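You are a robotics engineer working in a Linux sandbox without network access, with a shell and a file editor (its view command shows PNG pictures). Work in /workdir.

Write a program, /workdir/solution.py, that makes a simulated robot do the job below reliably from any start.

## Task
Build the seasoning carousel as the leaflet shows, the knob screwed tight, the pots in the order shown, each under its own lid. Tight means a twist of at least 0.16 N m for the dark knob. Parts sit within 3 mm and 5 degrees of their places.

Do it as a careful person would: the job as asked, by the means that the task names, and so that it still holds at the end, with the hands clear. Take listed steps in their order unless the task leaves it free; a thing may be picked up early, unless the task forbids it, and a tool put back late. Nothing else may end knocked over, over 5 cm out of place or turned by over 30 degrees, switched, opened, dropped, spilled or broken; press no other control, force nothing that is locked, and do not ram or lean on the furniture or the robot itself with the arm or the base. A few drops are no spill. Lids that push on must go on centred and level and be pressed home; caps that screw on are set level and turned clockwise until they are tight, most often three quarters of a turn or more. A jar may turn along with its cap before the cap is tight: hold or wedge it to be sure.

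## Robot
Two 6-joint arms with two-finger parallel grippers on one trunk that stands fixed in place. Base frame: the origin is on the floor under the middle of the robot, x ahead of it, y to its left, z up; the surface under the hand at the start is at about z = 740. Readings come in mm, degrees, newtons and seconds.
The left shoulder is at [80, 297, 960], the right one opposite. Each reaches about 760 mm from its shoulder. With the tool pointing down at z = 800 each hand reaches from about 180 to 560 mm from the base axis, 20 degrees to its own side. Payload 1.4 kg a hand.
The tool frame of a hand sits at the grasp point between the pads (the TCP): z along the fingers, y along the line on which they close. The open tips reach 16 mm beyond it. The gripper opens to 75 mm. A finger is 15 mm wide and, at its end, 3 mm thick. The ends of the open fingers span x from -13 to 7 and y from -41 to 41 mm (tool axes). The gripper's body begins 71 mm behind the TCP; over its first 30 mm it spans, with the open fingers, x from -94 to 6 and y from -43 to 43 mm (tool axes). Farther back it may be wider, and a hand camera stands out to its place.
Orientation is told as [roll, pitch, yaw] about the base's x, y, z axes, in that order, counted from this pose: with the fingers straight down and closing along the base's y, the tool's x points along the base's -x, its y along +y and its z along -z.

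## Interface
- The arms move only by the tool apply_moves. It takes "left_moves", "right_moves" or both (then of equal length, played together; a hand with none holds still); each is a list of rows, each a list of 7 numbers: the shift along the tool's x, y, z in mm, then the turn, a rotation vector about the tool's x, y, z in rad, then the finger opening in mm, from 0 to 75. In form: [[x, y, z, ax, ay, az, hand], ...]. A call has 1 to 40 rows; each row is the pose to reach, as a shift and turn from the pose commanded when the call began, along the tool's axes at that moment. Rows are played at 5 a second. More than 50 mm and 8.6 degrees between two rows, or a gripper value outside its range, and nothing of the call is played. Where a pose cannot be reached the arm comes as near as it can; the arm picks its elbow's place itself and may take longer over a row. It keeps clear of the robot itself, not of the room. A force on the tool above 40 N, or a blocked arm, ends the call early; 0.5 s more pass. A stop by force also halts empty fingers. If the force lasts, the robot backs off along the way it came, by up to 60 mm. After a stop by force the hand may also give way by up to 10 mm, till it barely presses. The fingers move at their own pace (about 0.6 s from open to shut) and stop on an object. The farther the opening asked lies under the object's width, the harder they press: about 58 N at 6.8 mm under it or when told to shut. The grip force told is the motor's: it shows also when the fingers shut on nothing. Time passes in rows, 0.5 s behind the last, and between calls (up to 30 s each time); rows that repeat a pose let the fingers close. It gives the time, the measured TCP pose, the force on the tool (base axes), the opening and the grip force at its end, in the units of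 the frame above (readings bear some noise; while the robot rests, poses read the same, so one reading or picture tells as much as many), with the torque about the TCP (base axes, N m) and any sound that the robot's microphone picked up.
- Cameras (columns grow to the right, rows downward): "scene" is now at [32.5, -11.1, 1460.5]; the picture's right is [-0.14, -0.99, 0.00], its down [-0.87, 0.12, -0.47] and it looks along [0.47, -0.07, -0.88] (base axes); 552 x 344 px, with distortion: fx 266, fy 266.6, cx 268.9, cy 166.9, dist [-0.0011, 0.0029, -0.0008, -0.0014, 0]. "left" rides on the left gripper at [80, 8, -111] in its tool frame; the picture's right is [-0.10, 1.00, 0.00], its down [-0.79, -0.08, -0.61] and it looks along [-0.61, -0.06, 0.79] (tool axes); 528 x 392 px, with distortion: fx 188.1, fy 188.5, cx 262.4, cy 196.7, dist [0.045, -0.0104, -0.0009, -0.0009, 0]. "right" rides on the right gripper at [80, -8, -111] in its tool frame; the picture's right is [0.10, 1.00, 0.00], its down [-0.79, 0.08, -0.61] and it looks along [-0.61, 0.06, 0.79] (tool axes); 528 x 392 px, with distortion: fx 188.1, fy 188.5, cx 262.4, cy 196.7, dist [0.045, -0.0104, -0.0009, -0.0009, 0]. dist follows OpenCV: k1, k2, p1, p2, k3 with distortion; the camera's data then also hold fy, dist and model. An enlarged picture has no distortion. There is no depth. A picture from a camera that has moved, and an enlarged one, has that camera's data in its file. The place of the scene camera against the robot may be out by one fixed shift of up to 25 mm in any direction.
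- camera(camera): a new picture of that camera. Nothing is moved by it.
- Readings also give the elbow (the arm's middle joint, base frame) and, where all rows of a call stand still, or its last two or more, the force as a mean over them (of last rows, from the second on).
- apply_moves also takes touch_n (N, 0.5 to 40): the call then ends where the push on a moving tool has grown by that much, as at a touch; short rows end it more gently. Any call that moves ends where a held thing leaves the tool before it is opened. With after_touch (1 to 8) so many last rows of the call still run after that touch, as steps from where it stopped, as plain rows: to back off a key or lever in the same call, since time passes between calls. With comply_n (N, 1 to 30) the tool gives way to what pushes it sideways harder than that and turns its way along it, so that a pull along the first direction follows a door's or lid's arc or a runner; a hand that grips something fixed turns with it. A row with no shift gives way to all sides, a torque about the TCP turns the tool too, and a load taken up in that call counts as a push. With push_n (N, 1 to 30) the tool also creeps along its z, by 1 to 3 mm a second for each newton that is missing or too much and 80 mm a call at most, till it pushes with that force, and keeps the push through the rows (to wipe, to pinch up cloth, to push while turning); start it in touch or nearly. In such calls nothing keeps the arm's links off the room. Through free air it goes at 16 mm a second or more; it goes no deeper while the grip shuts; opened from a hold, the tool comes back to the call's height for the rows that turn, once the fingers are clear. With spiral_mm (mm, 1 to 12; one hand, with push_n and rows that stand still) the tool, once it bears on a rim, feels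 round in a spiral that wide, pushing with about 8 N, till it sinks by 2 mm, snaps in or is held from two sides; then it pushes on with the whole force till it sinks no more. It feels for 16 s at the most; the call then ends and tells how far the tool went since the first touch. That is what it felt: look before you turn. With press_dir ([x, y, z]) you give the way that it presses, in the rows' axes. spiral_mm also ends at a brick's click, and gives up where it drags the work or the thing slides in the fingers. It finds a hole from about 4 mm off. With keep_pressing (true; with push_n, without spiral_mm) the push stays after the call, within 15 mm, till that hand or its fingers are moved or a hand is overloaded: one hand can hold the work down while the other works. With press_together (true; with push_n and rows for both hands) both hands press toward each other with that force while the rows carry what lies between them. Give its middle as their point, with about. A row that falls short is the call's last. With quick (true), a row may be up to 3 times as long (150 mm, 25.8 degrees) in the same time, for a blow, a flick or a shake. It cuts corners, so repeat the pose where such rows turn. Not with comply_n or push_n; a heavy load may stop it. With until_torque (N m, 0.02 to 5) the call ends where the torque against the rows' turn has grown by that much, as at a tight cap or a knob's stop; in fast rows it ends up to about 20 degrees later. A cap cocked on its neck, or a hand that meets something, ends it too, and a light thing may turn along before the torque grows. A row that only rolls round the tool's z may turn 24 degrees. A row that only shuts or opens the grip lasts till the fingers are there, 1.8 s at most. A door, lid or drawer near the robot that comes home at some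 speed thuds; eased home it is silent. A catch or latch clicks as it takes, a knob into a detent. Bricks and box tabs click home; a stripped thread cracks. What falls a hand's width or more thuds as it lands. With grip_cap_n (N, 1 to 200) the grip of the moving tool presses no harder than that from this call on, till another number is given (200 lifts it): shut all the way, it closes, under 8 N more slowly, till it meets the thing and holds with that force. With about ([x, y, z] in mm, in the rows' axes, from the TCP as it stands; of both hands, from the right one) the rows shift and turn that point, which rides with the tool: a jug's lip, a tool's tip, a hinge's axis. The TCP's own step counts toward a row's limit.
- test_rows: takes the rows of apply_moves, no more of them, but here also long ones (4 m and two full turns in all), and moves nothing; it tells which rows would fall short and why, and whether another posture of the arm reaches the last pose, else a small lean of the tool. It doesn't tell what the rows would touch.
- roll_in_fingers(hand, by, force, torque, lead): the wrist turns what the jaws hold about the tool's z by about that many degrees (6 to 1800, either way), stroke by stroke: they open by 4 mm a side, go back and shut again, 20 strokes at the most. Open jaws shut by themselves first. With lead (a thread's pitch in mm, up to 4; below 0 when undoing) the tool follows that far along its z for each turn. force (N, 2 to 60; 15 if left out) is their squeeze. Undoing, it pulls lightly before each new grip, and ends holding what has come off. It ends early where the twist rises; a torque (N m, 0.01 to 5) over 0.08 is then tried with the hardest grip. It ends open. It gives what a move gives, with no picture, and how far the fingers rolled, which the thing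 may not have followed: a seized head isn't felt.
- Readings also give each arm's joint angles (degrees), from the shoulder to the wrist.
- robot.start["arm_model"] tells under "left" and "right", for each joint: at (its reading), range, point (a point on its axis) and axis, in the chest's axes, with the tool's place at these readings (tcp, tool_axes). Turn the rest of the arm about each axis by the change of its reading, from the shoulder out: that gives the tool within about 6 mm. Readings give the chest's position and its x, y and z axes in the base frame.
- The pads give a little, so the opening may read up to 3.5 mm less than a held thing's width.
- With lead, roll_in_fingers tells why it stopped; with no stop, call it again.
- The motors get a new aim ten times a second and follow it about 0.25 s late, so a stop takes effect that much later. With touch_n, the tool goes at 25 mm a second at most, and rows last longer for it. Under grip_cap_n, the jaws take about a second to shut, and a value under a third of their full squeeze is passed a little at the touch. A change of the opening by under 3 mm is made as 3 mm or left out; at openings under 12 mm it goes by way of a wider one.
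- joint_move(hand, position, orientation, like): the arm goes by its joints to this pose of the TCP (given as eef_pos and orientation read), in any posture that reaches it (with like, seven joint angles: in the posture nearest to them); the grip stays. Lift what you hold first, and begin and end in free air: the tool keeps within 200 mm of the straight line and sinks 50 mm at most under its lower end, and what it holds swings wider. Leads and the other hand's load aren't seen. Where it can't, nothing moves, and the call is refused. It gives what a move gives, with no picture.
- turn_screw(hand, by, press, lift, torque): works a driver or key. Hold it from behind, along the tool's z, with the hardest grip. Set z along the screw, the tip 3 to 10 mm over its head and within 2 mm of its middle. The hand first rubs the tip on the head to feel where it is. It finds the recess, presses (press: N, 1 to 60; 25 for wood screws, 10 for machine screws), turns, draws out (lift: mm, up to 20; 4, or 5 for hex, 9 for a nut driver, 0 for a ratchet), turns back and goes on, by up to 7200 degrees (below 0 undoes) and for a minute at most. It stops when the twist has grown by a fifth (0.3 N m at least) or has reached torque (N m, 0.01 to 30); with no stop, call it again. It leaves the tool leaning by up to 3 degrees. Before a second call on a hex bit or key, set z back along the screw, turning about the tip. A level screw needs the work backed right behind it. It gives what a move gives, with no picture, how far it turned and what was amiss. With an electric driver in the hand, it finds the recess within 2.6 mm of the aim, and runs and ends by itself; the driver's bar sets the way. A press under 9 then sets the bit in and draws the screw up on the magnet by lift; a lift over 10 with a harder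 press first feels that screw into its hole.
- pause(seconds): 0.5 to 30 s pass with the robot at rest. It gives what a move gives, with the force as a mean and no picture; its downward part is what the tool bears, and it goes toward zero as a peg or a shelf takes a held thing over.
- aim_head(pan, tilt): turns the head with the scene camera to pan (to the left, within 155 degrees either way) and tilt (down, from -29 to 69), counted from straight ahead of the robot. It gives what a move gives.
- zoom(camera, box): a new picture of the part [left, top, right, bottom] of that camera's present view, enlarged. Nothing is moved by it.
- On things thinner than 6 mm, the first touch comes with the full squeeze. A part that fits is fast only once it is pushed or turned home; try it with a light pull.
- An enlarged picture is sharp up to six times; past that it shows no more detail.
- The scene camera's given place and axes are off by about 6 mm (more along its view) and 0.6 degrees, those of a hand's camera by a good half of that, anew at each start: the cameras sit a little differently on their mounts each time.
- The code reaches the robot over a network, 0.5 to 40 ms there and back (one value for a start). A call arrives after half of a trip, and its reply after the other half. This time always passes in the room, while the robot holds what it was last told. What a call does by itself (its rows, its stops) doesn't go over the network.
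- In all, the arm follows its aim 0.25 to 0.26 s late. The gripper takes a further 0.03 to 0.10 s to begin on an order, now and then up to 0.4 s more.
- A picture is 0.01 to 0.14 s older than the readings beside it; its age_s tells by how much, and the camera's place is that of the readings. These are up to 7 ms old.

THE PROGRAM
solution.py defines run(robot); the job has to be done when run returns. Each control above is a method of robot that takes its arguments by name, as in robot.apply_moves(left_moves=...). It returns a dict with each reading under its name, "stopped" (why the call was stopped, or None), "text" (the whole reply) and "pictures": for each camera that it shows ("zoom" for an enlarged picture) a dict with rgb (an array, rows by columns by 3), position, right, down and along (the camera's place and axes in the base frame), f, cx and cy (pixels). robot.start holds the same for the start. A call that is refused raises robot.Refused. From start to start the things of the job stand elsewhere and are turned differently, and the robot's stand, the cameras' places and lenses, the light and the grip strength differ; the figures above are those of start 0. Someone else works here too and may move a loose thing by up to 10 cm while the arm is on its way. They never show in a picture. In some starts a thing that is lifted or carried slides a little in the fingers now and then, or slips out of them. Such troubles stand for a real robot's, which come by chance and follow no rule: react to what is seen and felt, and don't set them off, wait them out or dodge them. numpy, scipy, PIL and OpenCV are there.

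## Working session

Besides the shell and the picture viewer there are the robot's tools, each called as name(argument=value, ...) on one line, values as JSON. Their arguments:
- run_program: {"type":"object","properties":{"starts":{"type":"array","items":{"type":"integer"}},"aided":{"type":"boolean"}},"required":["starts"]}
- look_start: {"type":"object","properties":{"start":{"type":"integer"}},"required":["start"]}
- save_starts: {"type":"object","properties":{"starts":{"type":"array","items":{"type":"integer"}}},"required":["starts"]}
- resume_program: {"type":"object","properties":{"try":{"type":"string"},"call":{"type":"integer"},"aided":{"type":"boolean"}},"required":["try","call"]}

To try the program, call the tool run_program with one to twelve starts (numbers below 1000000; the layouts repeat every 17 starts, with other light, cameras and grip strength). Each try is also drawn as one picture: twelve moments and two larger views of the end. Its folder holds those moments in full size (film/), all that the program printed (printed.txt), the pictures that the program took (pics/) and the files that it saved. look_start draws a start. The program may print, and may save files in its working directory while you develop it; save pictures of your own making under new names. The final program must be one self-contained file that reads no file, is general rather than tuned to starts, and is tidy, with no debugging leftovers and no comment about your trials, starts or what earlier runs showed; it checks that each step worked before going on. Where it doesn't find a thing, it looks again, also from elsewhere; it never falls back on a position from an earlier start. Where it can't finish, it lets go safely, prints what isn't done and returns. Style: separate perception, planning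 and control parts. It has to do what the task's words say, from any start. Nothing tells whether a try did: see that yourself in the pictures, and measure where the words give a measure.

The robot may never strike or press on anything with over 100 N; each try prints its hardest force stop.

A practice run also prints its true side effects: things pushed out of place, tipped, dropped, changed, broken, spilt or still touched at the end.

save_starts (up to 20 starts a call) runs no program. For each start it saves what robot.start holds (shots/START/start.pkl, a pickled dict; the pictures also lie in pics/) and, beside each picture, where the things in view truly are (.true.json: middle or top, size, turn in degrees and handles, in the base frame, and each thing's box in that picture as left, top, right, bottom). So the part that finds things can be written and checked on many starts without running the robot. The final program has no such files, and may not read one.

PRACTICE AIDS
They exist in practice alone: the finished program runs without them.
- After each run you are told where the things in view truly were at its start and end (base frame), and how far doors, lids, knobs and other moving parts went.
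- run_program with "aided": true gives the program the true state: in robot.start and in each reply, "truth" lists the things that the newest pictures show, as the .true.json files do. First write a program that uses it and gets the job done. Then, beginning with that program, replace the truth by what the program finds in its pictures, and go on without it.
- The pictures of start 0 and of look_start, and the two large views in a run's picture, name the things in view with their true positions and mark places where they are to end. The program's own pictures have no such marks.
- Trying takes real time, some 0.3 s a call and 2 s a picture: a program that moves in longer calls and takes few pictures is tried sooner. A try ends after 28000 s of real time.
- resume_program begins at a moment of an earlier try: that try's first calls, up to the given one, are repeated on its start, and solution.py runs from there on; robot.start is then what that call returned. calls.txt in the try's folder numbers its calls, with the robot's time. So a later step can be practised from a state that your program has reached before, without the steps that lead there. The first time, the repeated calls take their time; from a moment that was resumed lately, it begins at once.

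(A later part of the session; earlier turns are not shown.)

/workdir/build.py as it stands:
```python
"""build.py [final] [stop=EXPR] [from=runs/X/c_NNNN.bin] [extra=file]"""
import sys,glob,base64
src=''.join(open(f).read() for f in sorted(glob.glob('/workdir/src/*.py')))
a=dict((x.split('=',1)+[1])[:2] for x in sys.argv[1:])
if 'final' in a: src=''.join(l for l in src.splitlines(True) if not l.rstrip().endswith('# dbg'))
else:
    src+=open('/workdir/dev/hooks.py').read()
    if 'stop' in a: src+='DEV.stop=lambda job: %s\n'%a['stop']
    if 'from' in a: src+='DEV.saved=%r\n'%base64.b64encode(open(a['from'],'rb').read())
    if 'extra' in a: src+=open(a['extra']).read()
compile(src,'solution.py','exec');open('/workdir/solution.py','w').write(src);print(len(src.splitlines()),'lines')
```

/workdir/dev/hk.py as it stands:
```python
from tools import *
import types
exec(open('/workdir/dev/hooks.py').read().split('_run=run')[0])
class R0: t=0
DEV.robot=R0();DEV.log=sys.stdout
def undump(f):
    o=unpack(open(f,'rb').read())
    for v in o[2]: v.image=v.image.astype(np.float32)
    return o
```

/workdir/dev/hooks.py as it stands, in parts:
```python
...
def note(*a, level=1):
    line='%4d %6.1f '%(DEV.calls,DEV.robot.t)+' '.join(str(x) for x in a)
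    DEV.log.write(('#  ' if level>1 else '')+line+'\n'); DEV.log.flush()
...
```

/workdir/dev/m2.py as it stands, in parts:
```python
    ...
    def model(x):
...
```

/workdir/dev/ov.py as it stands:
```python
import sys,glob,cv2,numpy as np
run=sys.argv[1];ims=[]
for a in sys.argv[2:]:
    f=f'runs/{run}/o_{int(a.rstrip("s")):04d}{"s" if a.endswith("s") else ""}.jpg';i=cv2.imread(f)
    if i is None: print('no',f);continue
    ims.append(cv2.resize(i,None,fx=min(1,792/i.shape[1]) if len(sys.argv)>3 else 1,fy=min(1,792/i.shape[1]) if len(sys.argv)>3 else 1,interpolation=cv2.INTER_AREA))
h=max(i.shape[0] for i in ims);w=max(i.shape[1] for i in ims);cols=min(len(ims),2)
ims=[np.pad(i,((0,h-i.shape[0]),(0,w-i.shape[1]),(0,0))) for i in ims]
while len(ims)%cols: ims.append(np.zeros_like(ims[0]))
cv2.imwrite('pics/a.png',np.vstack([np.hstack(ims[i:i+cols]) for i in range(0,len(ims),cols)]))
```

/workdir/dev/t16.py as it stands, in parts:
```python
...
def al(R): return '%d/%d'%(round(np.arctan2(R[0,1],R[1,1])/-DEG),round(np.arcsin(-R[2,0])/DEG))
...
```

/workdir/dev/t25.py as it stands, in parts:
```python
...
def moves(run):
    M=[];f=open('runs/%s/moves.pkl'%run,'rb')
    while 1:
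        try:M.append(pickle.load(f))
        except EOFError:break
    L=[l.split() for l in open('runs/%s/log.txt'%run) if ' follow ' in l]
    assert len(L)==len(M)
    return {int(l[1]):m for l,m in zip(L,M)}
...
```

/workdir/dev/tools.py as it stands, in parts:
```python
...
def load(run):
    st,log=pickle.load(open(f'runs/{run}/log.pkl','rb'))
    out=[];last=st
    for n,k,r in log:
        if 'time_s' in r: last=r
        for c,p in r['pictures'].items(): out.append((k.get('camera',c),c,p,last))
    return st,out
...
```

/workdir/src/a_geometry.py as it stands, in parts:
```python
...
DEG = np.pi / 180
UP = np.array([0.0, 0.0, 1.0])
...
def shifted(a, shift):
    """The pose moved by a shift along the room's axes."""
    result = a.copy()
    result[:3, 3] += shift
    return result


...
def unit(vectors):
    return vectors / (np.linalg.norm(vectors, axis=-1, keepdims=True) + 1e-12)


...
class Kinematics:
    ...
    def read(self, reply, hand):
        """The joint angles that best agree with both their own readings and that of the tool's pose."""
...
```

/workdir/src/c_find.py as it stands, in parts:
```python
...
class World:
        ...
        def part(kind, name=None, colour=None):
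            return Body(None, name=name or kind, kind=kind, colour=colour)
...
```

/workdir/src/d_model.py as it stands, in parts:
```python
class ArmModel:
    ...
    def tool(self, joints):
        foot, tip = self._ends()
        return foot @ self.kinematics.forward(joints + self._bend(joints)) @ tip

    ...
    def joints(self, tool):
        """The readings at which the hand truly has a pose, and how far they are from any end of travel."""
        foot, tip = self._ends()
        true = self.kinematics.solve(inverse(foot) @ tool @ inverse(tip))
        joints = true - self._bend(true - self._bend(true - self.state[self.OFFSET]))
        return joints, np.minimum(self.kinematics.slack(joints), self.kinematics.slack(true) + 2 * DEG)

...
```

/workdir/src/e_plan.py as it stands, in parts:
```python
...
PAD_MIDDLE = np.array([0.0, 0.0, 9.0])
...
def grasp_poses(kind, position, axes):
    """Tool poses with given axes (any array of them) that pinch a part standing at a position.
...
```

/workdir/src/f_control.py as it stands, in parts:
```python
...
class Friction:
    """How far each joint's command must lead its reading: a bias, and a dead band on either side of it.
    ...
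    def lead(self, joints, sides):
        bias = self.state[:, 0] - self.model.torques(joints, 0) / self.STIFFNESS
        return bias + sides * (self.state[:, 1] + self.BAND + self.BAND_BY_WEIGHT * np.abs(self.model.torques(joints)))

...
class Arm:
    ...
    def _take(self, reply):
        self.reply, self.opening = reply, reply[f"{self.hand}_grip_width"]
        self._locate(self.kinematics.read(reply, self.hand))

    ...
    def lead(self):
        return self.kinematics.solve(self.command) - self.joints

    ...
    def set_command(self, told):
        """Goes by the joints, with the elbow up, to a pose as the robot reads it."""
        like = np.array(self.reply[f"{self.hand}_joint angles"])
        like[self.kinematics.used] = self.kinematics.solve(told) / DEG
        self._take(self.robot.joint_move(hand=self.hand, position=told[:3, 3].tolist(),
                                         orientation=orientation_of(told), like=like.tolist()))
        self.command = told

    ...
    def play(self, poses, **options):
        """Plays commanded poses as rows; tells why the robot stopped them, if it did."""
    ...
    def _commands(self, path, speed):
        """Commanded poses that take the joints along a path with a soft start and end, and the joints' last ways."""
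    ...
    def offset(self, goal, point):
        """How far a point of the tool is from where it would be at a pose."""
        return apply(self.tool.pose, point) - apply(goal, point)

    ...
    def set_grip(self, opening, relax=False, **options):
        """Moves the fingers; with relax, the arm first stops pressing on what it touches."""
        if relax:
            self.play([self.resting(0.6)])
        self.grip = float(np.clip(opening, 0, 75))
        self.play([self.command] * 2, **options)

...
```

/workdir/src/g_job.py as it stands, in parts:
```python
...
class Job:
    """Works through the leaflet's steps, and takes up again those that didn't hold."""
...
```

```bash
cd /workdir && cat > dev/x8.py <<'E'
def xb(self):
    move=self.move; arm,part=move.arm,move.part
    def rep(tag,want):
        q=np.radians(arm.reply['left_joint angles'])[arm.kinematics.used]
        o=arm.offset(arm.model.tool(want),PAD_MIDDLE)
        note(tag,'q',q[1:4]/DEG,'miss',(want-arm.joints)[1:4]/DEG,'lead',arm.lead[1:4]/DEG,'off r,z %.1f %.1f'%(o@out,o[2]),'F',arm.reply['left_force'])
    base=arm.tool.pose
    out=unit((base[:3,3]-arm.kinematics.points[0])*(1,1,0))
    for mode in ('joint','rows','joint'):
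      for r,z in [(0,10),(0,20),(3,20),(0,18),(0,10),(-10,20),(-13,22),(-10,18),(-10,10),(2,15)]:
        want=arm.model.joints(shifted(base,out*r+UP*z))[0]
        poses,sides,idle=arm._commands(want,60)
        if mode=='joint': arm.set_command(poses[-1])
        else: arm.play(list(poses)+[poses[-1]]*4)
        rep(mode+' %d %d'%(r,z),want)
        q=arm.joints;arm._take(arm.robot.pause(seconds=0.5))
        if np.abs(q-arm.joints).max()>.25*DEG: rep('    pause',want)
Job.build=xb
E
python build.py from=runs/026_start58/c_0084.bin extra=dev/x8.py
```

```text
2179 lines
```

resume_program(try="026_start58", call=84)

```text
start 58: the program ran to its end; ended at 203 s after 60 calls; force stops 0; side effects: none; picture: runs/028_start58/film.png
truly, at the start (base frame, mm): brass bush middle [272.0, -105.0, 766.0], turned 92.0 degrees; ball cage middle [699.0, 86.0, 752.0], turned 174.0 degrees; steel ball middle [610.0, 205.0, 750.0], turned -132.0 degrees; steel ball middle [481.0, 216.0, 750.0], turned -163.0 degrees; steel ball middle [646.0, -255.0, 750.0], turned -178.0 degrees; steel ball middle [305.0, 173.0, 750.0], turned 164.0 degrees; steel ball middle [303.0, 32.0, 750.0], turned 149.0 degrees; steel ball middle [403.0, -65.0, 750.0], turned 153.0 degrees; steel ball middle [353.0, 235.0, 750.0], turned 60.0 degrees; steel ball middle [332.0, 81.0, 750.0], turned -8.0 degrees; gold platter middle [639.0, -432.0, 756.0], turned 172.0 degrees; red pot middle [550.0, -615.0, 761.0], turned 52.0 degrees; red lid middle [638.0, -58.0, 754.0], turned -36.0 degrees; green pot middle [319.0, -169.0, 761.0], turned 36.0 degrees; green lid middle [733.0, -142.0, 754.0], turned -71.0 degrees; blue pot middle [382.0, -338.0, 761.0], turned -54.0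 degrees
truly, at the end (base frame, mm): brass bush middle [505.0, -200.0, 778.0], turned 39.0 degrees; ball cage middle [699.0, 86.0, 752.0], turned 174.0 degrees; steel ball middle [481.0, 216.0, 750.0], turned -163.0 degrees; steel ball middle [305.0, 173.0, 750.0], turned 164.0 degrees; steel ball middle [303.0, 32.0, 750.0], turned 149.0 degrees; steel ball middle [403.0, -65.0, 750.0], turned 153.0 degrees; steel ball middle [353.0, 235.0, 750.0], turned 60.0 degrees; steel ball middle [332.0, 81.0, 750.0], turned -8.0 degrees; gold platter middle [639.0, -432.0, 756.0], turned 172.0 degrees; red pot middle [550.0, -615.0, 761.0], turned 52.0 degrees; red lid middle [638.0, -58.0, 754.0], turned -36.0 degrees; green pot middle [319.0, -169.0, 761.0], turned 36.0 degrees; green lid middle [733.0, -142.0, 754.0], turned -71.0 degrees; blue pot middle [382.0, -338.0, 761.0], turned -54.0 degrees; blue lid middle [463.0, -421.0, 754.0], turned 27.0 degrees; yellow pot middle [375.0, -427.0, 761.0], turned -149.0 degrees
calls 144 pics 0 cpu 1
```

```bash
cd /workdir && grep -av '^#' runs/028_start58/log.txt | cut -c1-200
```

```text
  85  135.4 joint 0 10 q [77.3 36.5 17.4] miss [ 0.27 -0.15  0.24] lead [-1.12 -0.59  0.6 ] off r,z 1.0 2.9 F [7.1, -1.9, -4.0]
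  87  137.2 joint 0 20 q [76.1 36.8 17.7] miss [ 0.44 -0.63  1.2 ] lead [-0.95 -1.08  1.55] off r,z 2.5 4.3 F [12.1, -3.9, -5.3]
  88  138.2     pause q [76.2 36.6 18.1] miss [ 0.33 -0.44  0.78] lead [-1.07 -0.89  1.13] off r,z 1.6 3.0 F [2.4, -0.6, -2.4]
  89  139.0 joint 3 20 q [79.6 30.9 22.5] miss [-1.25  1.52 -1.78] lead [-0.12  1.07 -1.43] off r,z -3.6 -9.1 F [3.0, -1.0, 0.4]
  90  140.0     pause q [79.5 30.7 22.2] miss [-1.14  1.74 -1.44] lead [-0.01  1.29 -1.09] off r,z -1.4 -5.2 F [6.2, -0.5, 1.2]
  91  140.8 joint 0 18 q [75.7 37.9 17.2] miss [ 0.97 -1.51  1.31] lead [-0.42 -0.89  0.49] off r,z 1.0 4.4 F [-16.0, 4.7, -0.5]
  93  142.6 joint 0 10 q [76.9 37.  17.2] miss [ 0.55 -0.36  0.27] lead [ 1.68 -0.8   0.62] off r,z 1.1 4.8 F [-3.9, 1.1, 2.1]
  95  144.4 joint -10 20 q [71.2 46.8 12.7] miss [ 0.59 -0.87  1.25] lead [-0.78 -0.26  0.43] off r,z 1.9 4.4 F [-7.0, 0.9, -1.2]
  97  146.2 joint -13 22 q [70.4 48.4 12.5] miss [-0.01 -0.18  0.49] lead [-1.38  0.44  0.84] off r,z 0.8 0.1 F [4.9, -1.0, -1.9]
  99  148.0 joint -10 18 q [71.8 46.2 14.1] miss [ 0.14 -0.23 -0.44] lead [ 1.25 -0.67 -0.09] off r,z -2.0 -1.3 F [-15.3, 4.3, 2.6]
 101  149.8 joint -10 10 q [73.3 45.3 13.3] miss [-0.45  0.86 -0.63] lead [ 0.65  0.42 -1.45] off r,z 0.4 -0.9 F [-8.7, 3.7, 1.8]
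 103  151.7 joint 2 15 q [79.5 32.8 20.8] miss [-1.44  1.35 -1.54] lead [-0.32  0.9  -1.19] off r,z -4.1 -11.9 F [6.2, -1.6, -1.2]
 104  152.7     pause q [80.7 32.  21.3] miss [-2.65  2.16 -2.  ] lead [-1.52  1.71 -1.65] off r,z -6.3 -21.6 F [13.9, -5.5, -1.6]
 105  155.0 rows 0 10 q [77.2 37.6 16.9] miss [ 0.26 -0.88  0.56] lead [-1.14 -0.27 -0.26] off r,z -0.9 -1.7 F [-5.9, 1.3, -1.8]
 107  158.2 rows 0 20 q [75.6 38.2 17.1] miss [ 0.78 -1.81  1.6 ] lead [-0.61 -2.25  1.96] off r,z 0.2 0.9 F [1.2, 0.1, -2.5]
 109  161.3 rows 3 20 q [79.7 31.5 21.3] miss [-1.46  1.19 -0.64] lead [-0.33  0.74 -0.28] off r,z -1.8 -10.6 F [3.0, -0.6, 0.3]
 111  164.5 rows 0 18 q [76.3 37.6 18.1] miss [ 0.3  -1.11  0.36] lead [-1.09 -0.49 -0.46] off r,z -2.3 -3.4 F [-7.9, 2.6, -2.7]
 113  167.6 rows 0 10 q [77.  36.9 16.8] miss [ 0.4  -0.21  0.65] lead [ 1.53 -0.65 -0.17] off r,z 2.4 5.2 F [-5.4, 2.3, 2.1]
 115  170.8 rows -10 20 q [71.3 48.2 11.9] miss [ 0.43 -2.27  2.01] lead [-0.94 -1.66  1.19] off r,z -2.2 -5.3 F [-5.9, 1.9, -2.5]
 117  173.9 rows -13 22 q [70.5 46.7 13.1] miss [-0.11  1.54 -0.12] lead [-1.48 -0.14  0.23] off r,z 5.8 9.6 F [2.4, 0.3, -2.7]
 119  177.1 rows -10 18 q [72.2 45.7 13.8] miss [-0.23  0.31 -0.12] lead [ 0.87 -0.14  0.23] off r,z 0.2 -0.9 F [-6.8, 1.7, 0.8]
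 121  180.2 rows -10 10 q [73.2 45.9 13. ] miss [-0.41  0.23 -0.35] lead [ 0.7   0.84 -1.17] off r,z -1.3 -4.1 F [-4.1, 2.1, 2.0]
 123  183.6 rows 2 15 q [80.  32.3 21.4] miss [-1.95  1.88 -2.1 ] lead [-0.82  1.44 -1.75] off r,z -5.4 -15.6 F [10.1, -3.3, -0.7]
 125  185.4 joint 0 10 q [76.8 38.1 16.6] miss [ 0.62 -1.38  0.88] lead [-0.78 -0.77  0.06] off r,z -0.9 -0.2 F [-11.6, 4.1, -1.1]
 126  186.4     pause q [76.6 38.6 16.4] miss [ 0.82 -1.88  1.08] lead [-0.58 -1.26  0.26] off r,z -1.6 -0.8 F [-7.9, 3.5, -0.6]
 127  187.1 joint 0 20 q [76.8 36.  18.7] miss [-0.36  0.45  0.05] lead [-1.75  0.    0.4 ] off r,z 0.8 -0.8 F [4.4, -1.4, -3.1]
 128  188.2     pause q [76.2 36.4 18.5] miss [0.2  0.02 0.23] lead [-1.2  -0.43  0.58] off r,z 1.3 3.2 F [2.9, -1.4, -1.7]
 129  188.9 joint 3 20 q [79.4 31.4 22.7] miss [-1.18  1.27 -2.07] lead [-0.05  0.82 -1.71] off r,z -5.2 -10.9 F [-7.2, 1.7, 1.9]
 130  189.9     pause q [79.4 30.8 22.5] miss [-1.18  1.86 -1.87] lead [-0.05  1.41 -1.52] off r,z -2.4 -6.0 F [7.0, -1.8, 1.1]
 131  190.7 joint 0 18 q [75.8 37.2 17.3] miss [ 0.8  -0.7   1.17] lead [-0.59 -0.08  0.35] off r,z 3.1 8.0 F [13.3, -5.1, -2.0]
 133  192.5 joint 0 10 q [77.7 35.5 18.6] miss [-0.26  1.23 -1.13] lead [ 0.87  0.78 -0.94] off r,z 0.5 2.5 F [-11.1, 4.2, 2.5]
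 135  194.4 joint -10 20 q [71.  47.3 12.5] miss [ 0.74 -1.36  1.41] lead [-0.63 -0.75  0.59] off r,z 0.7 3.0 F [9.7, -3.4, -4.0]
 136  195.4     pause q [70.8 48.1 11.9] miss [ 0.98 -2.14  2.03] lead [-0.4  -1.53  1.21] off r,z -0.0 2.0 F [-8.1, 2.7, -2.0]
 137  196.2 joint -13 22 q [70.2 48.8 12.8] miss [ 0.17 -0.56  0.19] lead [-1.2   0.05  0.54] off r,z -1.3 -1.5 F [-6.0, 2.3, -0.8]
 139  198.0 joint -10 18 q [71.6 46.1 13.7] miss [ 0.36 -0.11 -0.06] lead [ 1.47 -0.55  0.3 ] off r,z 0.4 3.3 F [6.1, -2.1, 0.7]
 141  199.7 joint -10 10 q [73.  46.5 12.4] miss [-0.19 -0.36  0.25] lead [ 0.91  0.25 -0.57] off r,z -1.3 -4.1 F [6.6, -1.0, 0.4]
 143  201.6 joint 2 15 q [80.1 32.3 21.3] miss [-2.01  1.91 -1.98] lead [-0.89  1.46 -1.63] off r,z -5.1 -15.8 F [12.6, -3.8, -1.8]
 144  202.6     pause q [80.5 32.3 20.8] miss [-2.43  1.88 -1.51] lead [-1.31  1.43 -1.16] off r,z -5.1 -19.7 F [13.4, -3.3, -2.3]
```

```bash
cd /workdir/dev && cat > t41.py <<'E'
from hk import *
import glob
job,arm,views,loose=undump('../runs/026_start58/d_0109.bin')
R=[]
for d in sorted(glob.glob('../runs/02[036]_*')):
    f=open(d+'/moves.pkl','rb')
    while 1:
        try:m=pickle.load(f)
        except EOFError:break
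        hand,held,free,before,was,cmds,want,got,sides,idle,tq=m
        if not free or held or idle[1:4].any(): continue
        a=[a for a in job.arms if a.hand==hand][0];F=Friction(a.model)
        res=(cmds[-1]-got)-F.lead(got,sides)
        bend=(got[2]-a.kinematics.straight)/DEG
        last=(cmds[-1]-cmds[-4 if len(cmds)>4 else 0])/DEG if len(cmds)>4 else (want-before)/DEG
        R.append(np.r_[bend,res[1:4]/DEG,sides[1:4],(want-before)[2]/DEG,last[2],len(cmds)])
R=np.array(R);print(len(R))
for lo,hi in ((0,22),(22,28),(28,36),(36,45),(45,60),(60,80),(80,150)):
    S=R[(R[:,0]>=lo)&(R[:,0]<hi)]
    mm=132*np.sin(S[:,0].mean()*DEG)*DEG
    print(lo,hi,len(S),'mm/deg %.2f'%mm,'std',S[:,1:4].std(0),'| elbow up',S[S[:,5]>.9,1:4].mean(0),S[S[:,5]>.9,1:4].std(0),'| down',S[S[:,5]<-.9,1:4].mean(0),S[S[:,5]<-.9,1:4].std(0))
S=R[R[:,0]<45]
for lo,hi in ((0,.7),(.7,1.5),(1.5,3),(3,6),(6,100)):
    T=S[(np.abs(S[:,8])>=lo)&(np.abs(S[:,8])<hi)];x=T[:,2]*np.sign(T[:,8])*132*np.sin(T[:,0]*DEG)*DEG
    print('last elbow move',lo,hi,len(T),'overshoot mm %.2f +- %.2f'%(-x.mean(),x.std()))
E
OMP_NUM_THREADS=1 python t41.py
```

```text
1717
0 22 21 mm/deg 0.51 std [22.02 33.6  10.43] | elbow up [-19.33  25.33   3.98] [28.1  36.52  6.87] | down [-12.83  23.08  -5.67] [18.73 32.34 10.34]
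22 28 27 mm/deg 0.98 std [0.7  1.26 0.73] | elbow up [-0.44  0.71 -0.51] [0.49 0.81 0.6 ] | down [-0.21  0.05 -0.11] [0.73 1.31 0.73]
28 36 74 mm/deg 1.21 std [0.36 0.97 0.65] | elbow up [-0.18 -0.01 -0.28] [0.29 0.85 0.3 ] | down [ 0.07 -0.27  0.22] [0.35 0.98 0.66]
36 45 161 mm/deg 1.52 std [0.31 0.63 0.41] | elbow up [-0.18 -0.11 -0.01] [0.31 0.77 0.47] | down [-0.   -0.12  0.09] [0.31 0.61 0.4 ]
45 60 403 mm/deg 1.81 std [0.26 0.46 0.36] | elbow up [-0.17 -0.02 -0.12] [0.21 0.47 0.34] | down [ 0.   -0.09  0.1 ] [0.26 0.46 0.35]
60 80 262 mm/deg 2.13 std [0.22 0.39 0.33] | elbow up [-0.08  0.01 -0.11] [0.2  0.39 0.32] | down [-0.01 -0.11  0.06] [0.22 0.39 0.32]
80 150 769 mm/deg 2.27 std [0.26 0.31 0.32] | elbow up [ 0.06 -0.02 -0.09] [0.22 0.26 0.31] | down [ 0.07 -0.12  0.08] [0.28 0.33 0.31]
last elbow move 0 0.7 5 overshoot mm 0.52 +- 0.44
last elbow move 0.7 1.5 15 overshoot mm 0.26 +- 9.14
last elbow move 1.5 3 52 overshoot mm 0.05 +- 0.70
last elbow move 3 6 41 overshoot mm -0.90 +- 4.83
last elbow move 6 100 170 overshoot mm -0.07 +- 1.87
```

```bash
cd /workdir && cat > dev/x8.py <<'E'
def xb(self):
    move=self.move; arm,part=move.arm,move.part
    def rep(tag,want):
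        q=np.radians(arm.reply['left_joint angles'])[arm.kinematics.used]
        o=arm.offset(arm.model.tool(want),PAD_MIDDLE)
        note(tag,'q',q[1:4]/DEG,'lead',arm.lead[1:4]/DEG,'off r,z %.1f %.1f'%(o@out,o[2]),'F',arm.reply['left_force'])
    base=arm.tool.pose
    out=unit((base[:3,3]-arm.kinematics.points[0])*(1,1,0))
    for r,z in [(0,25),(3,22),(-10,25)]:
        want=arm.model.joints(shifted(base,out*r+UP*z))[0]
        poses,sides,idle=arm._commands(want,60)
        arm.play(list(poses)+[poses[-1]]*4);rep('move',want)
        for k in range(4): arm.play([arm.command]*2);rep('  still',want)
        for k in range(6): arm.set_grip((23,50)[k%2]);rep('  grip',want)
        for k in range(4): arm.play([shifted(arm.command,UP*.02)]*2);rep('  tiny',want)
Job.build=xb
E
python build.py from=runs/026_start58/c_0084.bin extra=dev/x8.py
```

```text
2177 lines
```

resume_program(try="026_start58", call=84)

```text
start 58: the program ran to its end; ended at 184 s after 45 calls; force stops 0; side effects: none; picture: runs/029_start58/film.png
truly, at the start (base frame, mm): brass bush middle [272.0, -105.0, 766.0], turned 92.0 degrees; ball cage middle [699.0, 86.0, 752.0], turned 174.0 degrees; steel ball middle [610.0, 205.0, 750.0], turned -132.0 degrees; steel ball middle [481.0, 216.0, 750.0], turned -163.0 degrees; steel ball middle [646.0, -255.0, 750.0], turned -178.0 degrees; steel ball middle [305.0, 173.0, 750.0], turned 164.0 degrees; steel ball middle [303.0, 32.0, 750.0], turned 149.0 degrees; steel ball middle [403.0, -65.0, 750.0], turned 153.0 degrees; steel ball middle [353.0, 235.0, 750.0], turned 60.0 degrees; steel ball middle [332.0, 81.0, 750.0], turned -8.0 degrees; gold platter middle [639.0, -432.0, 756.0], turned 172.0 degrees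; red pot middle [550.0, -615.0, 761.0], turned 52.0 degrees; red lid middle [638.0, -58.0, 754.0], turned -36.0 degrees; green pot middle [319.0, -169.0, 761.0], turned 36.0 degrees; green lid middle [733.0, -142.0, 754.0], turned -71.0 degrees; blue pot middle [382.0, -338.0, 761.0], turned -54.0 degrees
truly, at the end (base frame, mm): brass bush middle [505.0, -200.0, 778.0], turned 39.0 degrees; ball cage middle [699.0, 86.0, 752.0], turned 174.0 degrees; steel ball middle [481.0, 216.0, 750.0], turned -163.0 degrees; steel ball middle [305.0, 173.0, 750.0], turned 164.0 degrees; steel ball middle [303.0, 32.0, 750.0], turned 149.0 degrees; steel ball middle [403.0, -65.0, 750.0], turned 153.0 degrees; steel ball middle [353.0, 235.0, 750.0], turned 60.0 degrees; steel ball middle [332.0, 81.0, 750.0], turned -8.0 degrees; gold platter middle [639.0, -432.0, 756.0], turned 172.0 degrees; red pot middle [550.0, -615.0, 761.0], turned 52.0 degrees; red lid middle [638.0, -58.0, 754.0], turned -36.0 degrees; green pot middle [319.0, -169.0, 761.0], turned 36.0 degrees; green lid middle [733.0, -142.0, 754.0], turned -71.0 degrees; blue pot middle [382.0, -338.0, 761.0], turned -54.0 degrees; blue lid middle [463.0, -421.0, 754.0], turned 27.0 degrees; yellow pot middle [375.0, -427.0, 761.0], turned -149.0 degrees
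calls 129 pics 0 cpu 0
```

```bash
cd /workdir && grep -av '^#' runs/029_start58/log.txt | cut -c12-110
```

```text
 move q [76.6 34.3 20.1] lead [-1.84  1.12 -0.12] off r,z 3.2 4.8 F [4.3, -1.0, -2.7]
   still q [76.6 34.3 20.1] lead [-1.83  1.12 -0.12] off r,z 3.2 4.9 F [5.1, -1.6, -2.1]
   still q [76.6 34.3 20.1] lead [-1.83  1.12 -0.12] off r,z 3.2 5.0 F [4.6, -1.1, -3.6]
   still q [76.5 34.3 20.1] lead [-1.78  1.09 -0.14] off r,z 3.2 5.2 F [5.0, -0.5, -2.9]
   still q [76.5 34.3 20.1] lead [-1.78  1.09 -0.14] off r,z 3.2 5.3 F [4.6, -1.3, -1.9]
   grip q [77.1 33.1 21. ] lead [-2.36  2.3  -1.05] off r,z 3.2 4.5 F [6.5, -1.4, -2.3]
   grip q [76.3 34.5 20.4] lead [-1.59  0.87 -0.45] off r,z 1.9 5.0 F [1.7, -1.2, -1.5]
   grip q [76.2 34.7 20.3] lead [-1.48  0.68 -0.35] off r,z 1.8 5.1 F [2.2, -0.6, -2.4]
   grip q [76.1 35.  20.2] lead [-1.34  0.41 -0.23] off r,z 1.5 5.2 F [2.0, -0.8, -2.5]
   grip q [76.  35.2 20. ] lead [-1.24  0.19 -0.07] off r,z 1.5 5.3 F [1.6, -0.2, -1.5]
   grip q [76.1 34.9 20.2] lead [-1.36  0.49 -0.25] off r,z 1.7 5.5 F [1.6, -0.5, -1.9]
   tiny q [76.1 34.9 20.2] lead [-1.35  0.49 -0.25] off r,z 1.7 5.6 F [2.4, -0.9, -1.7]
   tiny q [76.1 34.9 20.2] lead [-1.35  0.5  -0.22] off r,z 1.9 5.8 F [2.2, -0.9, -1.7]
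   tiny q [76.1 34.9 20.2] lead [-1.35  0.5  -0.22] off r,z 1.9 5.9 F [2.2, -0.9, -1.5]
   tiny q [76.1 34.9 20.2] lead [-1.34  0.5  -0.22] off r,z 1.9 5.9 F [2.3, -0.2, -1.9]
 move q [79.9 29.2 22.9] lead [-0.69  2.86 -1.61] off r,z 0.7 -3.3 F [6.2, -2.7, 1.7]
   still q [79.9 29.3 22.9] lead [-0.66  2.79 -1.59] off r,z 0.6 -3.4 F [5.5, -2.3, 0.6]
   still q [79.9 29.3 22.9] lead [-0.67  2.79 -1.59] off r,z 0.5 -3.5 F [5.7, -1.8, 1.1]
   still q [79.9 29.3 22.9] lead [-0.67  2.77 -1.62] off r,z 0.4 -3.8 F [6.7, -2.8, 0.4]
   still q [79.9 29.3 22.9] lead [-0.68  2.77 -1.62] off r,z 0.3 -3.8 F [6.4, -2.7, 0.9]
   grip q [80.3 30.  22.9] lead [-1.08  2.09 -1.58] off r,z -3.2 -13.4 F [-2.8, -0.1, 0.0]
   grip q [79.8 30.9 22.4] lead [-0.59  1.17 -1.11] off r,z -3.7 -13.0 F [-4.2, 1.4, 0.9]
   grip q [80.1 30.3 22.6] lead [-0.89  1.74 -1.35] off r,z -3.2 -13.1 F [-2.4, 1.2, 0.5]
   grip q [79.4 31.7 21.9] lead [-0.18  0.35 -0.65] off r,z -4.1 -12.8 F [-7.0, 1.5, 0.3]
   grip q [79.5 31.6 22. ] lead [-0.24  0.49 -0.7 ] off r,z -3.9 -12.6 F [-6.7, 1.7, 0.9]
   grip q [79.5 31.6 22. ] lead [-0.24  0.49 -0.7 ] off r,z -3.9 -12.5 F [-6.3, 2.1, 0.5]
   tiny q [79.5 31.5 22. ] lead [-0.28  0.57 -0.72] off r,z -3.8 -12.5 F [-7.1, 1.2, 0.0]
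   tiny q [79.5 31.5 22. ] lead [-0.27  0.57 -0.72] off r,z -3.7 -12.4 F [-5.8, 2.2, 0.7]
   tiny q [79.5 31.5 22. ] lead [-0.27  0.57 -0.72] off r,z -3.7 -12.3 F [-6.5, 1.9, 0.2]
   tiny q [79.5 31.5 22. ] lead [-0.27  0.57 -0.71] off r,z -3.7 -12.3 F [-6.4, 1.7, 0.1]
 move q [68.7 48.  12.6] lead [ 1.2  -1.6   1.18] off r,z 3.7 20.1 F [-15.5, 5.7, 1.3]
   still q [68.7 47.5 12.6] lead [ 1.2  -1.1   1.18] off r,z 5.7 23.7 F [-15.1, 5.0, 0.6]
   still q [68.7 47.5 12.6] lead [ 1.2  -1.1   1.18] off r,z 5.7 23.7 F [-14.7, 5.1, 0.6]
   still q [68.7 47.5 12.6] lead [ 1.2  -1.1   1.18] off r,z 5.7 23.8 F [-15.0, 4.8, 0.6]
   still q [68.7 47.4 12.6] lead [ 1.17 -1.02  1.16] off r,z 5.9 23.9 F [-14.5, 5.0, 0.2]
   grip q [69.3 46.  13.8] lead [ 0.56  0.38 -0.04] off r,z 6.4 23.4 F [-5.1, 2.2, 1.1]
   grip q [69.3 46.  13.8] lead [ 0.56  0.38 -0.04] off r,z 6.4 23.3 F [-4.5, 1.4, 0.1]
   grip q [69.4 45.9 14. ] lead [ 0.49  0.49 -0.25] off r,z 6.0 22.7 F [-5.0, 1.7, 0.7]
   grip q [69.1 46.4 13.7] lead [ 0.75 -0.02  0.07] off r,z 5.6 23.0 F [-0.6, 1.0, 1.0]
   grip q [69.1 46.5 13.7] lead [ 0.78 -0.1   0.06] off r,z 5.3 22.6 F [-0.7, 0.1, 1.5]
   grip q [69.2 46.3 13.7] lead [0.67 0.06 0.02] off r,z 5.6 22.5 F [-1.4, 1.0, 1.4]
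   tiny q [69.2 46.4 13.7] lead [ 0.69 -0.    0.06] off r,z 5.5 22.4 F [-0.6, 2.3, 1.8]
   tiny q [69.2 46.4 13.7] lead [ 0.69 -0.    0.06] off r,z 5.5 22.4 F [-2.3, 1.1, 1.4]
   tiny q [69.2 46.4 13.7] lead [ 0.68 -0.01  0.06] off r,z 5.5 22.3 F [-1.7, 0.9, 1.3]
   tiny q [69.2 46.4 13.7] lead [ 0.68 -0.01  0.07] off r,z 5.5 22.3 F [-2.3, 1.5, 0.7]
```

```bash
cd /workdir/dev && cat t16.py lay.py; sed -n '/^def hand_pieces/,/^class Kin/p' ../src/a_geometry.py
```

```text
from tools import *
note=lambda *a,**k:0
M={**pickle.load(open('dev/map_a.pkl','rb')),**pickle.load(open('dev/map_b.pkl','rb'))}
class FA:
    def __init__(s,st,h):
        s.hand=h;s.kinematics=Kinematics(st['arm_model'][h],pose(st['chest position'],np.transpose(st['chest axes'])));s.model=ArmModel(s.kinematics)
true=pickle.load(open('dev/truemaps.pkl','rb'))
def al(R): return '%d/%d'%(round(np.arctan2(R[0,1],R[1,1])/-DEG),round(np.arcsin(-R[2,0])/DEG))
for s in map(int,sys.argv[1:]):
    st=pickle.load(open(f'runs/{survey_run(s)}/log.pkl','rb'))[0];A=[FA(st,h) for h in HANDS]
    T=true[s][0]@inverse(M[s][0]);T=upright([T[0,3]+T[0,2]*740,T[1,3]+T[1,2]*740,0],yaw_of(T))
    B={n:Body(T@p,name=n,kind=k) for n,k,c,p in M[s][1]};base=B['base'];base.local=upright(base.position)
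    t=time.time();line='%d base %s: '%(s,base.position[:2].round())
    def do(parts,seats):
        global line
        while parts:
            for k in range(3):
                m=Planner(A,list(B.values())).next_move(parts,seats)
                if m is None: line+=' FAIL %s |'%parts[0].name;m=Move(0,0,parts[0],0,0,seats[0]);m.part.parent,m.part.local=m.seat.parent,m.seat.local;break
                if m.cost>2.5 or m.seat.parent is None: line+=' %s %s %.1f %s>%s%s |'%(m.part.name,m.arm.hand[0],m.cost,al(m.pick),al(m.put),'' if m.seat.parent else ' R')
                m.part.parent,m.part.local=m.seat.parent,m.seat.local
                if m.seat.parent: break
            parts.remove(m.part)
            if m.seat in seats: seats.remove(m.seat)
    S=lambda k,p,par: Body(upright(p),par,kind=k)
    do([B['bush']],[S('bush',(0,0,12),base)]);do([B['cage']],[S('cage',(0,0,17),base)])
    do([b for b in B.values() if b.kind=='ball'],[S('ball',(x,y,-5),B['cage']) for x,y in HOLES])
    do([B['platter']],[S('platter',(0,0,32),base)]);do([B['knob']],[S('knob',(0,0,65),base)])
    for c,k in (('red',3),('green',0),('blue',1),('yellow',2)): do([B[c+' pot']],[S('pot',(*POCKETS[k],6),B['platter'])])
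    for c in ('red','green','blue','yellow'): do([B[c+' lid']],[S('lid',(0,0,34),B[c+' pot'])])
    print(line,'%.0fs'%(time.time()-t),flush=True)
from tools import *
note=lambda *a,**k:0
M={**pickle.load(open('/workdir/dev/map_a.pkl','rb')),**pickle.load(open('/workdir/dev/map_b.pkl','rb'))}
class FA:
    def __init__(s,st,h):
        s.hand=h;s.side=1 if h=='left' else -1;s.kinematics=Kinematics(st['arm_model'][h],pose(st['chest position'],np.transpose(st['chest axes'])));s.model=ArmModel(s.kinematics)
true=pickle.load(open('/workdir/dev/truemaps.pkl','rb'))
def al(R): return '%d/%d'%(round(np.arctan2(R[0,1],R[1,1])/-DEG),round(np.arcsin(-R[2,0])/DEG))
def layout(s):
    st=pickle.load(open(f'/workdir/runs/{survey_run(s)}/log.pkl','rb'))[0];A=[FA(st,h) for h in HANDS]
    T=true[s][0]@inverse(M[s][0]);T=upright([T[0,3]+T[0,2]*740,T[1,3]+T[1,2]*740,0],yaw_of(T))
    B={n:Body(upright((T@p)[:3,3],yaw_of(T@p)),name=n,kind=k) for n,k,c,p in M[s][1]}
    return A,B
def hand_pieces(hand, opening):
    """Convex pieces of the hand, each as its corners along the tool's axes; the camera comes last."""
    pieces = [piece * [1, side, 1] + [0, side * opening / 2, 0]
              for side in (-1, 1) for piece in (FINGER, FINGER_HEEL)]
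    pieces.append(box_corners((-94, 6), (-46, 46), (-60, -85)))
    pieces.append(np.array([(x - 44, y, z) for x, y in ring(33, 8) for z in (-85, -170)]))
    side = CAMERA_SIDE[hand]
    pieces.append(box_corners((-15, 78), (side - 8, side + 8), (-114, -124)))
    pieces.append(np.array([(x, side + y, z) for x, z in ((87, -102), (103, -119), (89, -133), (73, -117))
                            for y in (-17, 17)], float))
    return pieces


def spins(axis, angles):
    """Rotation matrices about one axis, for an array of angles."""
    cross = np.cross(np.eye(3), axis)
    angles = np.asarray(angles)[..., None, None]
    return np.eye(3) + np.sin(angles) * cross + (1 - np.cos(angles)) * (cross @ cross)


def angle_about(axis, start, end):
    """The angle about an axis that takes one direction to another."""
    return np.arctan2(np.cross(start, end) @ axis, (start * end).sum(axis=-1) - (start @ axis) * (end @ axis))


class Kinematics:
```

```bash
cd /workdir && python - <<'E'
s=open('dev/t16.py').read()
s=s.replace("if m.cost>2.5 or m.seat.parent is None: line+=' %s %s %.1f %s>%s%s |'%(m.part.name,m.arm.hand[0],m.cost,al(m.pick),al(m.put),'' if m.seat.parent else ' R')",
"""bend=lambda pos,ax:(m.arm.model.joints(grasp_poses(m.part.kind,pos,ax))[0][2]-m.arm.kinematics.straight)/DEG
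                b=bend(m.part.position,m.pick),bend(m.seat.position,m.put)
                if m.cost>3 or min(b)<36 or m.seat.parent is None: line+=' %s %s c%.1f %s>%s b%d>%d%s |'%(m.part.name,m.arm.hand[0],m.cost,al(m.pick),al(m.put),*b,'' if m.seat.parent else ' R')""")
open('dev/t16.py','w').write(s)
E
(OMP_NUM_THREADS=1 python dev/t16.py 17 18 19 20 21 22 23 24 25 > /tmp/a.txt 2>&1 &) ; OMP_NUM_THREADS=1 python dev/t16.py 26 27 28 29 30 31 32 33 > /tmp/b.txt 2>&1; sleep 25; cat /tmp/a.txt /tmp/b.txt
```

```text
17 base [505.  50.]:  25s
18 base [505.  -0.]:  ball 6 l c2.7 0/51>-10/33 b24>46 | red lid l c2.6 -40/57>-20/57 b33>76 | 25s
19 base [555. -50.]:  platter r c3.1 30/57>29/57 b31>95 | 24s
20 base [ 505. -100.]:  ball 8 l c4.0 -20/51>-40/15 b39>96 R | 26s
21 base [505.  50.]:  24s
22 base [505.  -0.]:  19s
23 base [ 505. -200.]:  cage r c2.5 30/48>10/48 b27>114 | ball 2 l c6.0 -20/54>-50/54 b26>44 | 23s
24 base [ 505. -200.]:  green lid r c10.7 40/60>20/60 b31>108 | 28s
26 base [505.   0.]:  28s
27 base [ 505. -200.]:  24s
28 base [505.  -0.]:  bush l c4.0 -30/66>-30/66 b29>107 | 24s
29 base [505.   0.]:  knob l c4.4 -50/57>-30/57 b19>99 | 23s
30 base [505. 200.]:  ball 8 l c3.2 100/0>-20/18 b74>56 | green lid l c3.0 -40/57>-10/57 b30>110 | 22s
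31 base [ 505. -100.]:  cage l c3.7 -40/54>-40/54 b22>77 | 18s
32 base [505. 100.]:  red lid l c3.9 -10/33>-30/33 b34>60 | 21s
33 base [505. 200.]:  FAIL ball 8 | red lid l c2.5 -30/57>-20/57 b34>105 | 23s
```

```bash
cd /workdir && grep -av '^left_\|^right_\|^time_s' runs/026_start58/log.txt | cut -c1-190 | awk '{n=$1; if ($1=="#") n=$2; if (n>=285 && n<=345) print}' | head -50; python dev/ov.py 026_start58 184 194 302 $(ls runs/026_start58/o_03[01]*.jpg | sed 's/.*o_0*//;s/.jpg//' | grep -v s | tail -3) >/dev/null
```

```text
#   285  354.7 follow left 4 miss [ 0.    0.39  0.11  1.45 -0.    0.  ] sides [-0.62  1.    1.    1.   -0.05 -1.  ] lead [-0.09  2.33  1.61  4.23  0.05 -1.24] F [-6.3, 7.7, 4.5]
 287  354.7 look 0.67 768 |  2.87 [-0.56 -1.52  0.5   0.15 -0.06 -0.03] | cage 0.79 [-0.86 -1.57  0.15 -0.15  0.07  0.01]
 287  354.7 align 5 [ 4.55 -5.8   9.96] tilt 2.0
#   288  356.7 follow left 4 miss [ 0.06 -0.    0.8   1.38  0.22 -0.06] sides [-0.6   1.    1.    1.   -0.06 -1.  ] lead [-0.02  2.46  1.49  4.21  0.26 -1.25] F [-2.2, 2.0, 4.2]
#   289  358.1 follow left 4 miss [-0.01  0.28  0.08  2.08 -0.06 -0.07] sides [-0.44  1.    1.    1.    0.3   1.  ] lead [-0.03  2.26  1.57  4.96  0.19 -0.19] F [-4.2, 4.2, 4.4]
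#   290  359.4 follow left 4 miss [ 0.06  0.36 -0.16  2.14  0.13 -0.08] sides [-0.48  1.    1.    1.    0.19  1.  ] lead [ 0.02  2.37  1.42  5.07  0.32 -0.22] F [-4.5, 5.0, 4.7]
 292  359.4 look 0.65 755 |  1.76 [-0.51 -1.52  0.17  0.17 -0.09  0.  ] | cage 0.79 [-1.1  -1.16  0.31 -0.13  0.05 -0.14]
 292  359.4 align 5 [ 4.98 -6.55  9.68] tilt 2.4
#   293  361.4 follow left 4 miss [ 0.01  0.41 -0.29  2.48  0.14 -0.35] sides [-0.37  1.    1.    1.    0.4  -1.  ] lead [ 0.02  2.45  1.    5.46  0.46 -1.59] F [-1.1, 0.9, 4.2]
#   294  362.8 follow left 4 miss [-0.    0.2   0.2   2.08  0.1  -0.06] sides [-0.34  1.    1.    1.    0.63 -1.  ] lead [ 0.02  2.28  1.2   5.11  0.56 -1.39] F [-3.4, 3.5, 2.8]
#   295  364.1 follow left 4 miss [-0.05  0.45 -0.41  2.64 -0.08 -0.04] sides [-0.35  1.    1.    1.    0.79 -1.  ] lead [-0.03  2.55  0.79  5.72  0.47 -1.39] F [-1.0, 0.6, 3.9]
 297  364.1 look 0.65 758 |  3.02 [-0.61 -0.55  0.04  0.18 -0.04 -0.24] | cage 0.80 [-0.46 -0.56  0.48 -0.12  0.25 -0.07]
 297  364.1 align 5 [ 5.22 -6.76 10.4 ] tilt 2.6
#   298  366.3 follow left 4 miss [0.06 0.28 0.11 2.15 0.26 0.02] sides [-0.58  1.    0.68  1.    1.   -1.  ] lead [-0.01  2.42  0.64  5.28  0.95 -1.38] F [0.9, -2.4, 5.2]
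#   299  367.6 follow left 4 miss [-0.02  0.18  0.3   2.04 -0.03  0.24] sides [-0.43  1.    0.87  1.    1.   -1.  ] lead [-0.03  2.35  0.94  5.21  0.92 -1.15] F [1.7, -1.7, 4.2]
#   300  369.0 follow left 4 miss [0.08 0.21 0.1  2.27 0.01 0.04] sides [-0.48  1.    1.    1.    1.    1.  ] lead [ 0.04  2.4   1.04  5.49  0.93 -0.19] F [0.6, -1.3, 5.4]
 302  369.0 look 0.66 766 |  1.47 [-0.06 -1.85 -0.02  0.18 -0.04 -0.01] | cage 0.79 [-1.7  -0.92  0.06 -0.09  0.07 -0.17]
 302  369.0 align 5 [ 5.58 -6.58 10.42] tilt 2.6
#   303  370.7 follow left 4 miss [-0.06 -0.02  0.73  1.65  0.07 -0.06] sides [-0.32  1.    1.    1.    1.    1.  ] lead [-0.03  2.18  1.64  4.92  0.89 -0.27] F [-3.7, 3.9, 3.6]
#   304  372.1 follow left 4 miss [ 0.03  0.08  0.55  1.65  0.1  -0.27] sides [-0.47  0.98  1.    1.    1.    0.91] lead [-0.    2.25  1.28  4.95  0.95 -0.54] F [0.6, 0.0, 4.0]
#   305  373.4 follow left 4 miss [ 0.04  0.33 -0.07  2.14  0.03  0.06] sides [-0.41  1.    1.    1.    1.    0.42] lead [ 0.04  2.53  1.21  5.49  0.98 -0.48] F [0.5, -1.2, 5.7]
 305  373.4 TROUBLE the cage doesn't go in
#   306  381.8 follow left 27 miss [ 0.06 -1.15 -0.66 -2.07  0.12  0.84] sides [-1.  1.  1. -1. -1. -1.] lead [-0.19  0.83  0.1  -1.12 -0.27 -0.5 ] F [-0.5, -0.7, 1.6]
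 307  381.8 look 0.71 150 |  0.56 [-0.04 -0.6  -0.29  0.07 -0.01  0.03] | cage 0.71 [-0.46 -0.32  0.42 -0.53 -0.29  0.68]
 307  381.8 align 24 [-16.96  -2.29 -18.78] tilt 3.5
#   308  383.7 follow left 5 miss [-0.01 -1.01 -0.01 -1.16 -0.31  0.05] sides [-0.89  1.    0.47 -1.   -1.   -0.16] lead [-0.17  0.7   0.19 -0.5  -0.64 -0.48] F [-2.7, -1.0, 3.1]
#   309  385.0 follow left 4 miss [ 0.07 -0.95 -0.08 -1.09  0.02  0.18] sides [-0.93 -1.    0.45 -1.   -1.    1.  ] lead [-0.11 -1.36  0.11 -0.62 -0.44  0.29] F [2.0, 0.6, -4.0]
#   310  386.3 follow left 4 miss [ 0.   -0.75 -0.04 -1.34 -0.16 -0.08] sides [-0.76 -1.    0.29 -1.   -1.    1.  ] lead [-0.11 -1.53  0.07 -1.02 -0.62  0.2 ] F [1.3, -0.4, -4.0]
 311  386.3 look 0.69 143 |  0.54 [ 0.23 -0.47 -0.06  0.04  0.01  0.05] | cage 0.69 [-0.49 -0.06 -0.2  -0.02  0.06  0.07]
 311  386.3 align 13 [-7.64 -2.15 -9.64] tilt 0.9
#   312  387.9 follow left 4 miss [ 0.05 -0.3  -0.19 -0.69  0.35  0.04] sides [-0.67  1.    0.67 -1.   -1.    1.  ] lead [-0.02  1.1   0.1  -0.49 -0.18  0.24] F [-1.2, -1.6, 3.1]
#   313  389.3 follow left 4 miss [ 0.07 -0.2   0.05 -0.49  0.02  0.46] sides [-0.55  0.81 -1.   -1.   -0.49 -1.  ] lead [ 0.04  0.9  -0.46 -0.99 -0.16 -0.44] F [-2.4, -1.6, 3.4]
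#   314  390.4 follow left 3 miss [-0.02  0.15  0.13  0.12  0.29 -0.06] sides [-0.38  1.   -1.   -1.   -0.47 -0.45] lead [ 0.03  1.48 -0.35  0.23  0.13 -0.5 ] F [-4.4, -1.7, 5.9]
 314  390.4 lower to -2.0: 0.2 [-0.37  0.1 ] [-4.4, -1.7, 5.9]
 316  392.3 SOUND ['heard: thud']
#   317  393.8 follow left 5 miss [-0.05 -0.42 -0.42 -2.65  0.01 -0.07] sides [-0.15 -1.    1.    1.   -0.83 -0.23] lead [ 0.09 -1.07  0.25  1.07 -0.39 -0.39] F [3.7, 0.6, -3.4]
 318  393.8 look 0.12 30 |  1.35 [-0.77  0.99  0.01 -0.07 -0.01 -0.12] | cage 0.10 [ 0.01  0.06 -0.   -0.   -0.    0.15]
 320  395.2 look 0.11 27 |  1.31 [-0.66  0.98  0.24 -0.08 -0.02 -0.1 ] | cage 0.10 [-0.88  0.34  0.   -0.    0.   -1.65]
 322  396.6 look 0.12 28 |  0.77 [-0.2   1.3   1.39  0.26  0.13 -0.34] | cage 0.09 [-1.01  0.37  0.   -0.   -0.   -0.93]
#   323  401.3 follow left 15 miss [ 0.17 -0.37 -0.5  -1.59  0.22 -0.07] sides [-1.  1. -1.  1. -1.  1.] lead [-0.04  0.87 -0.92  0.8  -0.3   0.23] F [-1.0, -3.3, -1.8]
 333  401.3 loose cage 0.14
 333  401.3 survey, lost ['cage'] missing ['cage']
#   333  401.3 checkpoint
#   334  411.4 follow left 17 miss [-0.24 -0.52 -0.47 -2.09  0.07  0.32] sides [ 1.  1. -1.  1. -1.  1.] lead [ 0.44  0.8  -1.12  0.98 -0.27  0.58] F [-1.0, 1.2, 0.3]
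 336  412.6 look 0.68 336 |  3.27 [-2.85  1.78 -0.85 -0.12 -0.12 -0.15]
#   337  417.5 follow left 10 miss [-0.15 -0.39  0.32 -1.51 -0.26  0.09] sides [-1.  1. -1. -1. -1. -1.] lead [-0.38  0.62 -0.52 -0.91 -0.55 -0.49] F [-4.7, -3.6, 0.0]
 339  418.7 look 0.79 125 |  1.19 [-0.22 -1.02  0.3  -0.08  0.02 -0.02]
#   340  422.3 follow left 9 miss [-0.11 -0.64  1.39 -1.06  0.09 -0.14] sides [ 1.  1. -1. -1. -1.  1.] lead [ 0.31  0.47  0.65 -0.86 -0.4   0.36] F [6.6, 1.2, 2.8]
 342  423.5 look 0.87 12 |  0.66 [-0.59  0.17 -0.15 -0.01 -0.04 -0.04]
#   343  428.8 follow left 17 miss [-0.15  0.21 -0.23 -1.56  0.29 -0.48] sides [-1.  1. -1.  1. -1.  1.] lead [-0.55  0.57 -0.83  0.86 -0.13 -0.09] F [-0.1, -5.9, -2.9]
```

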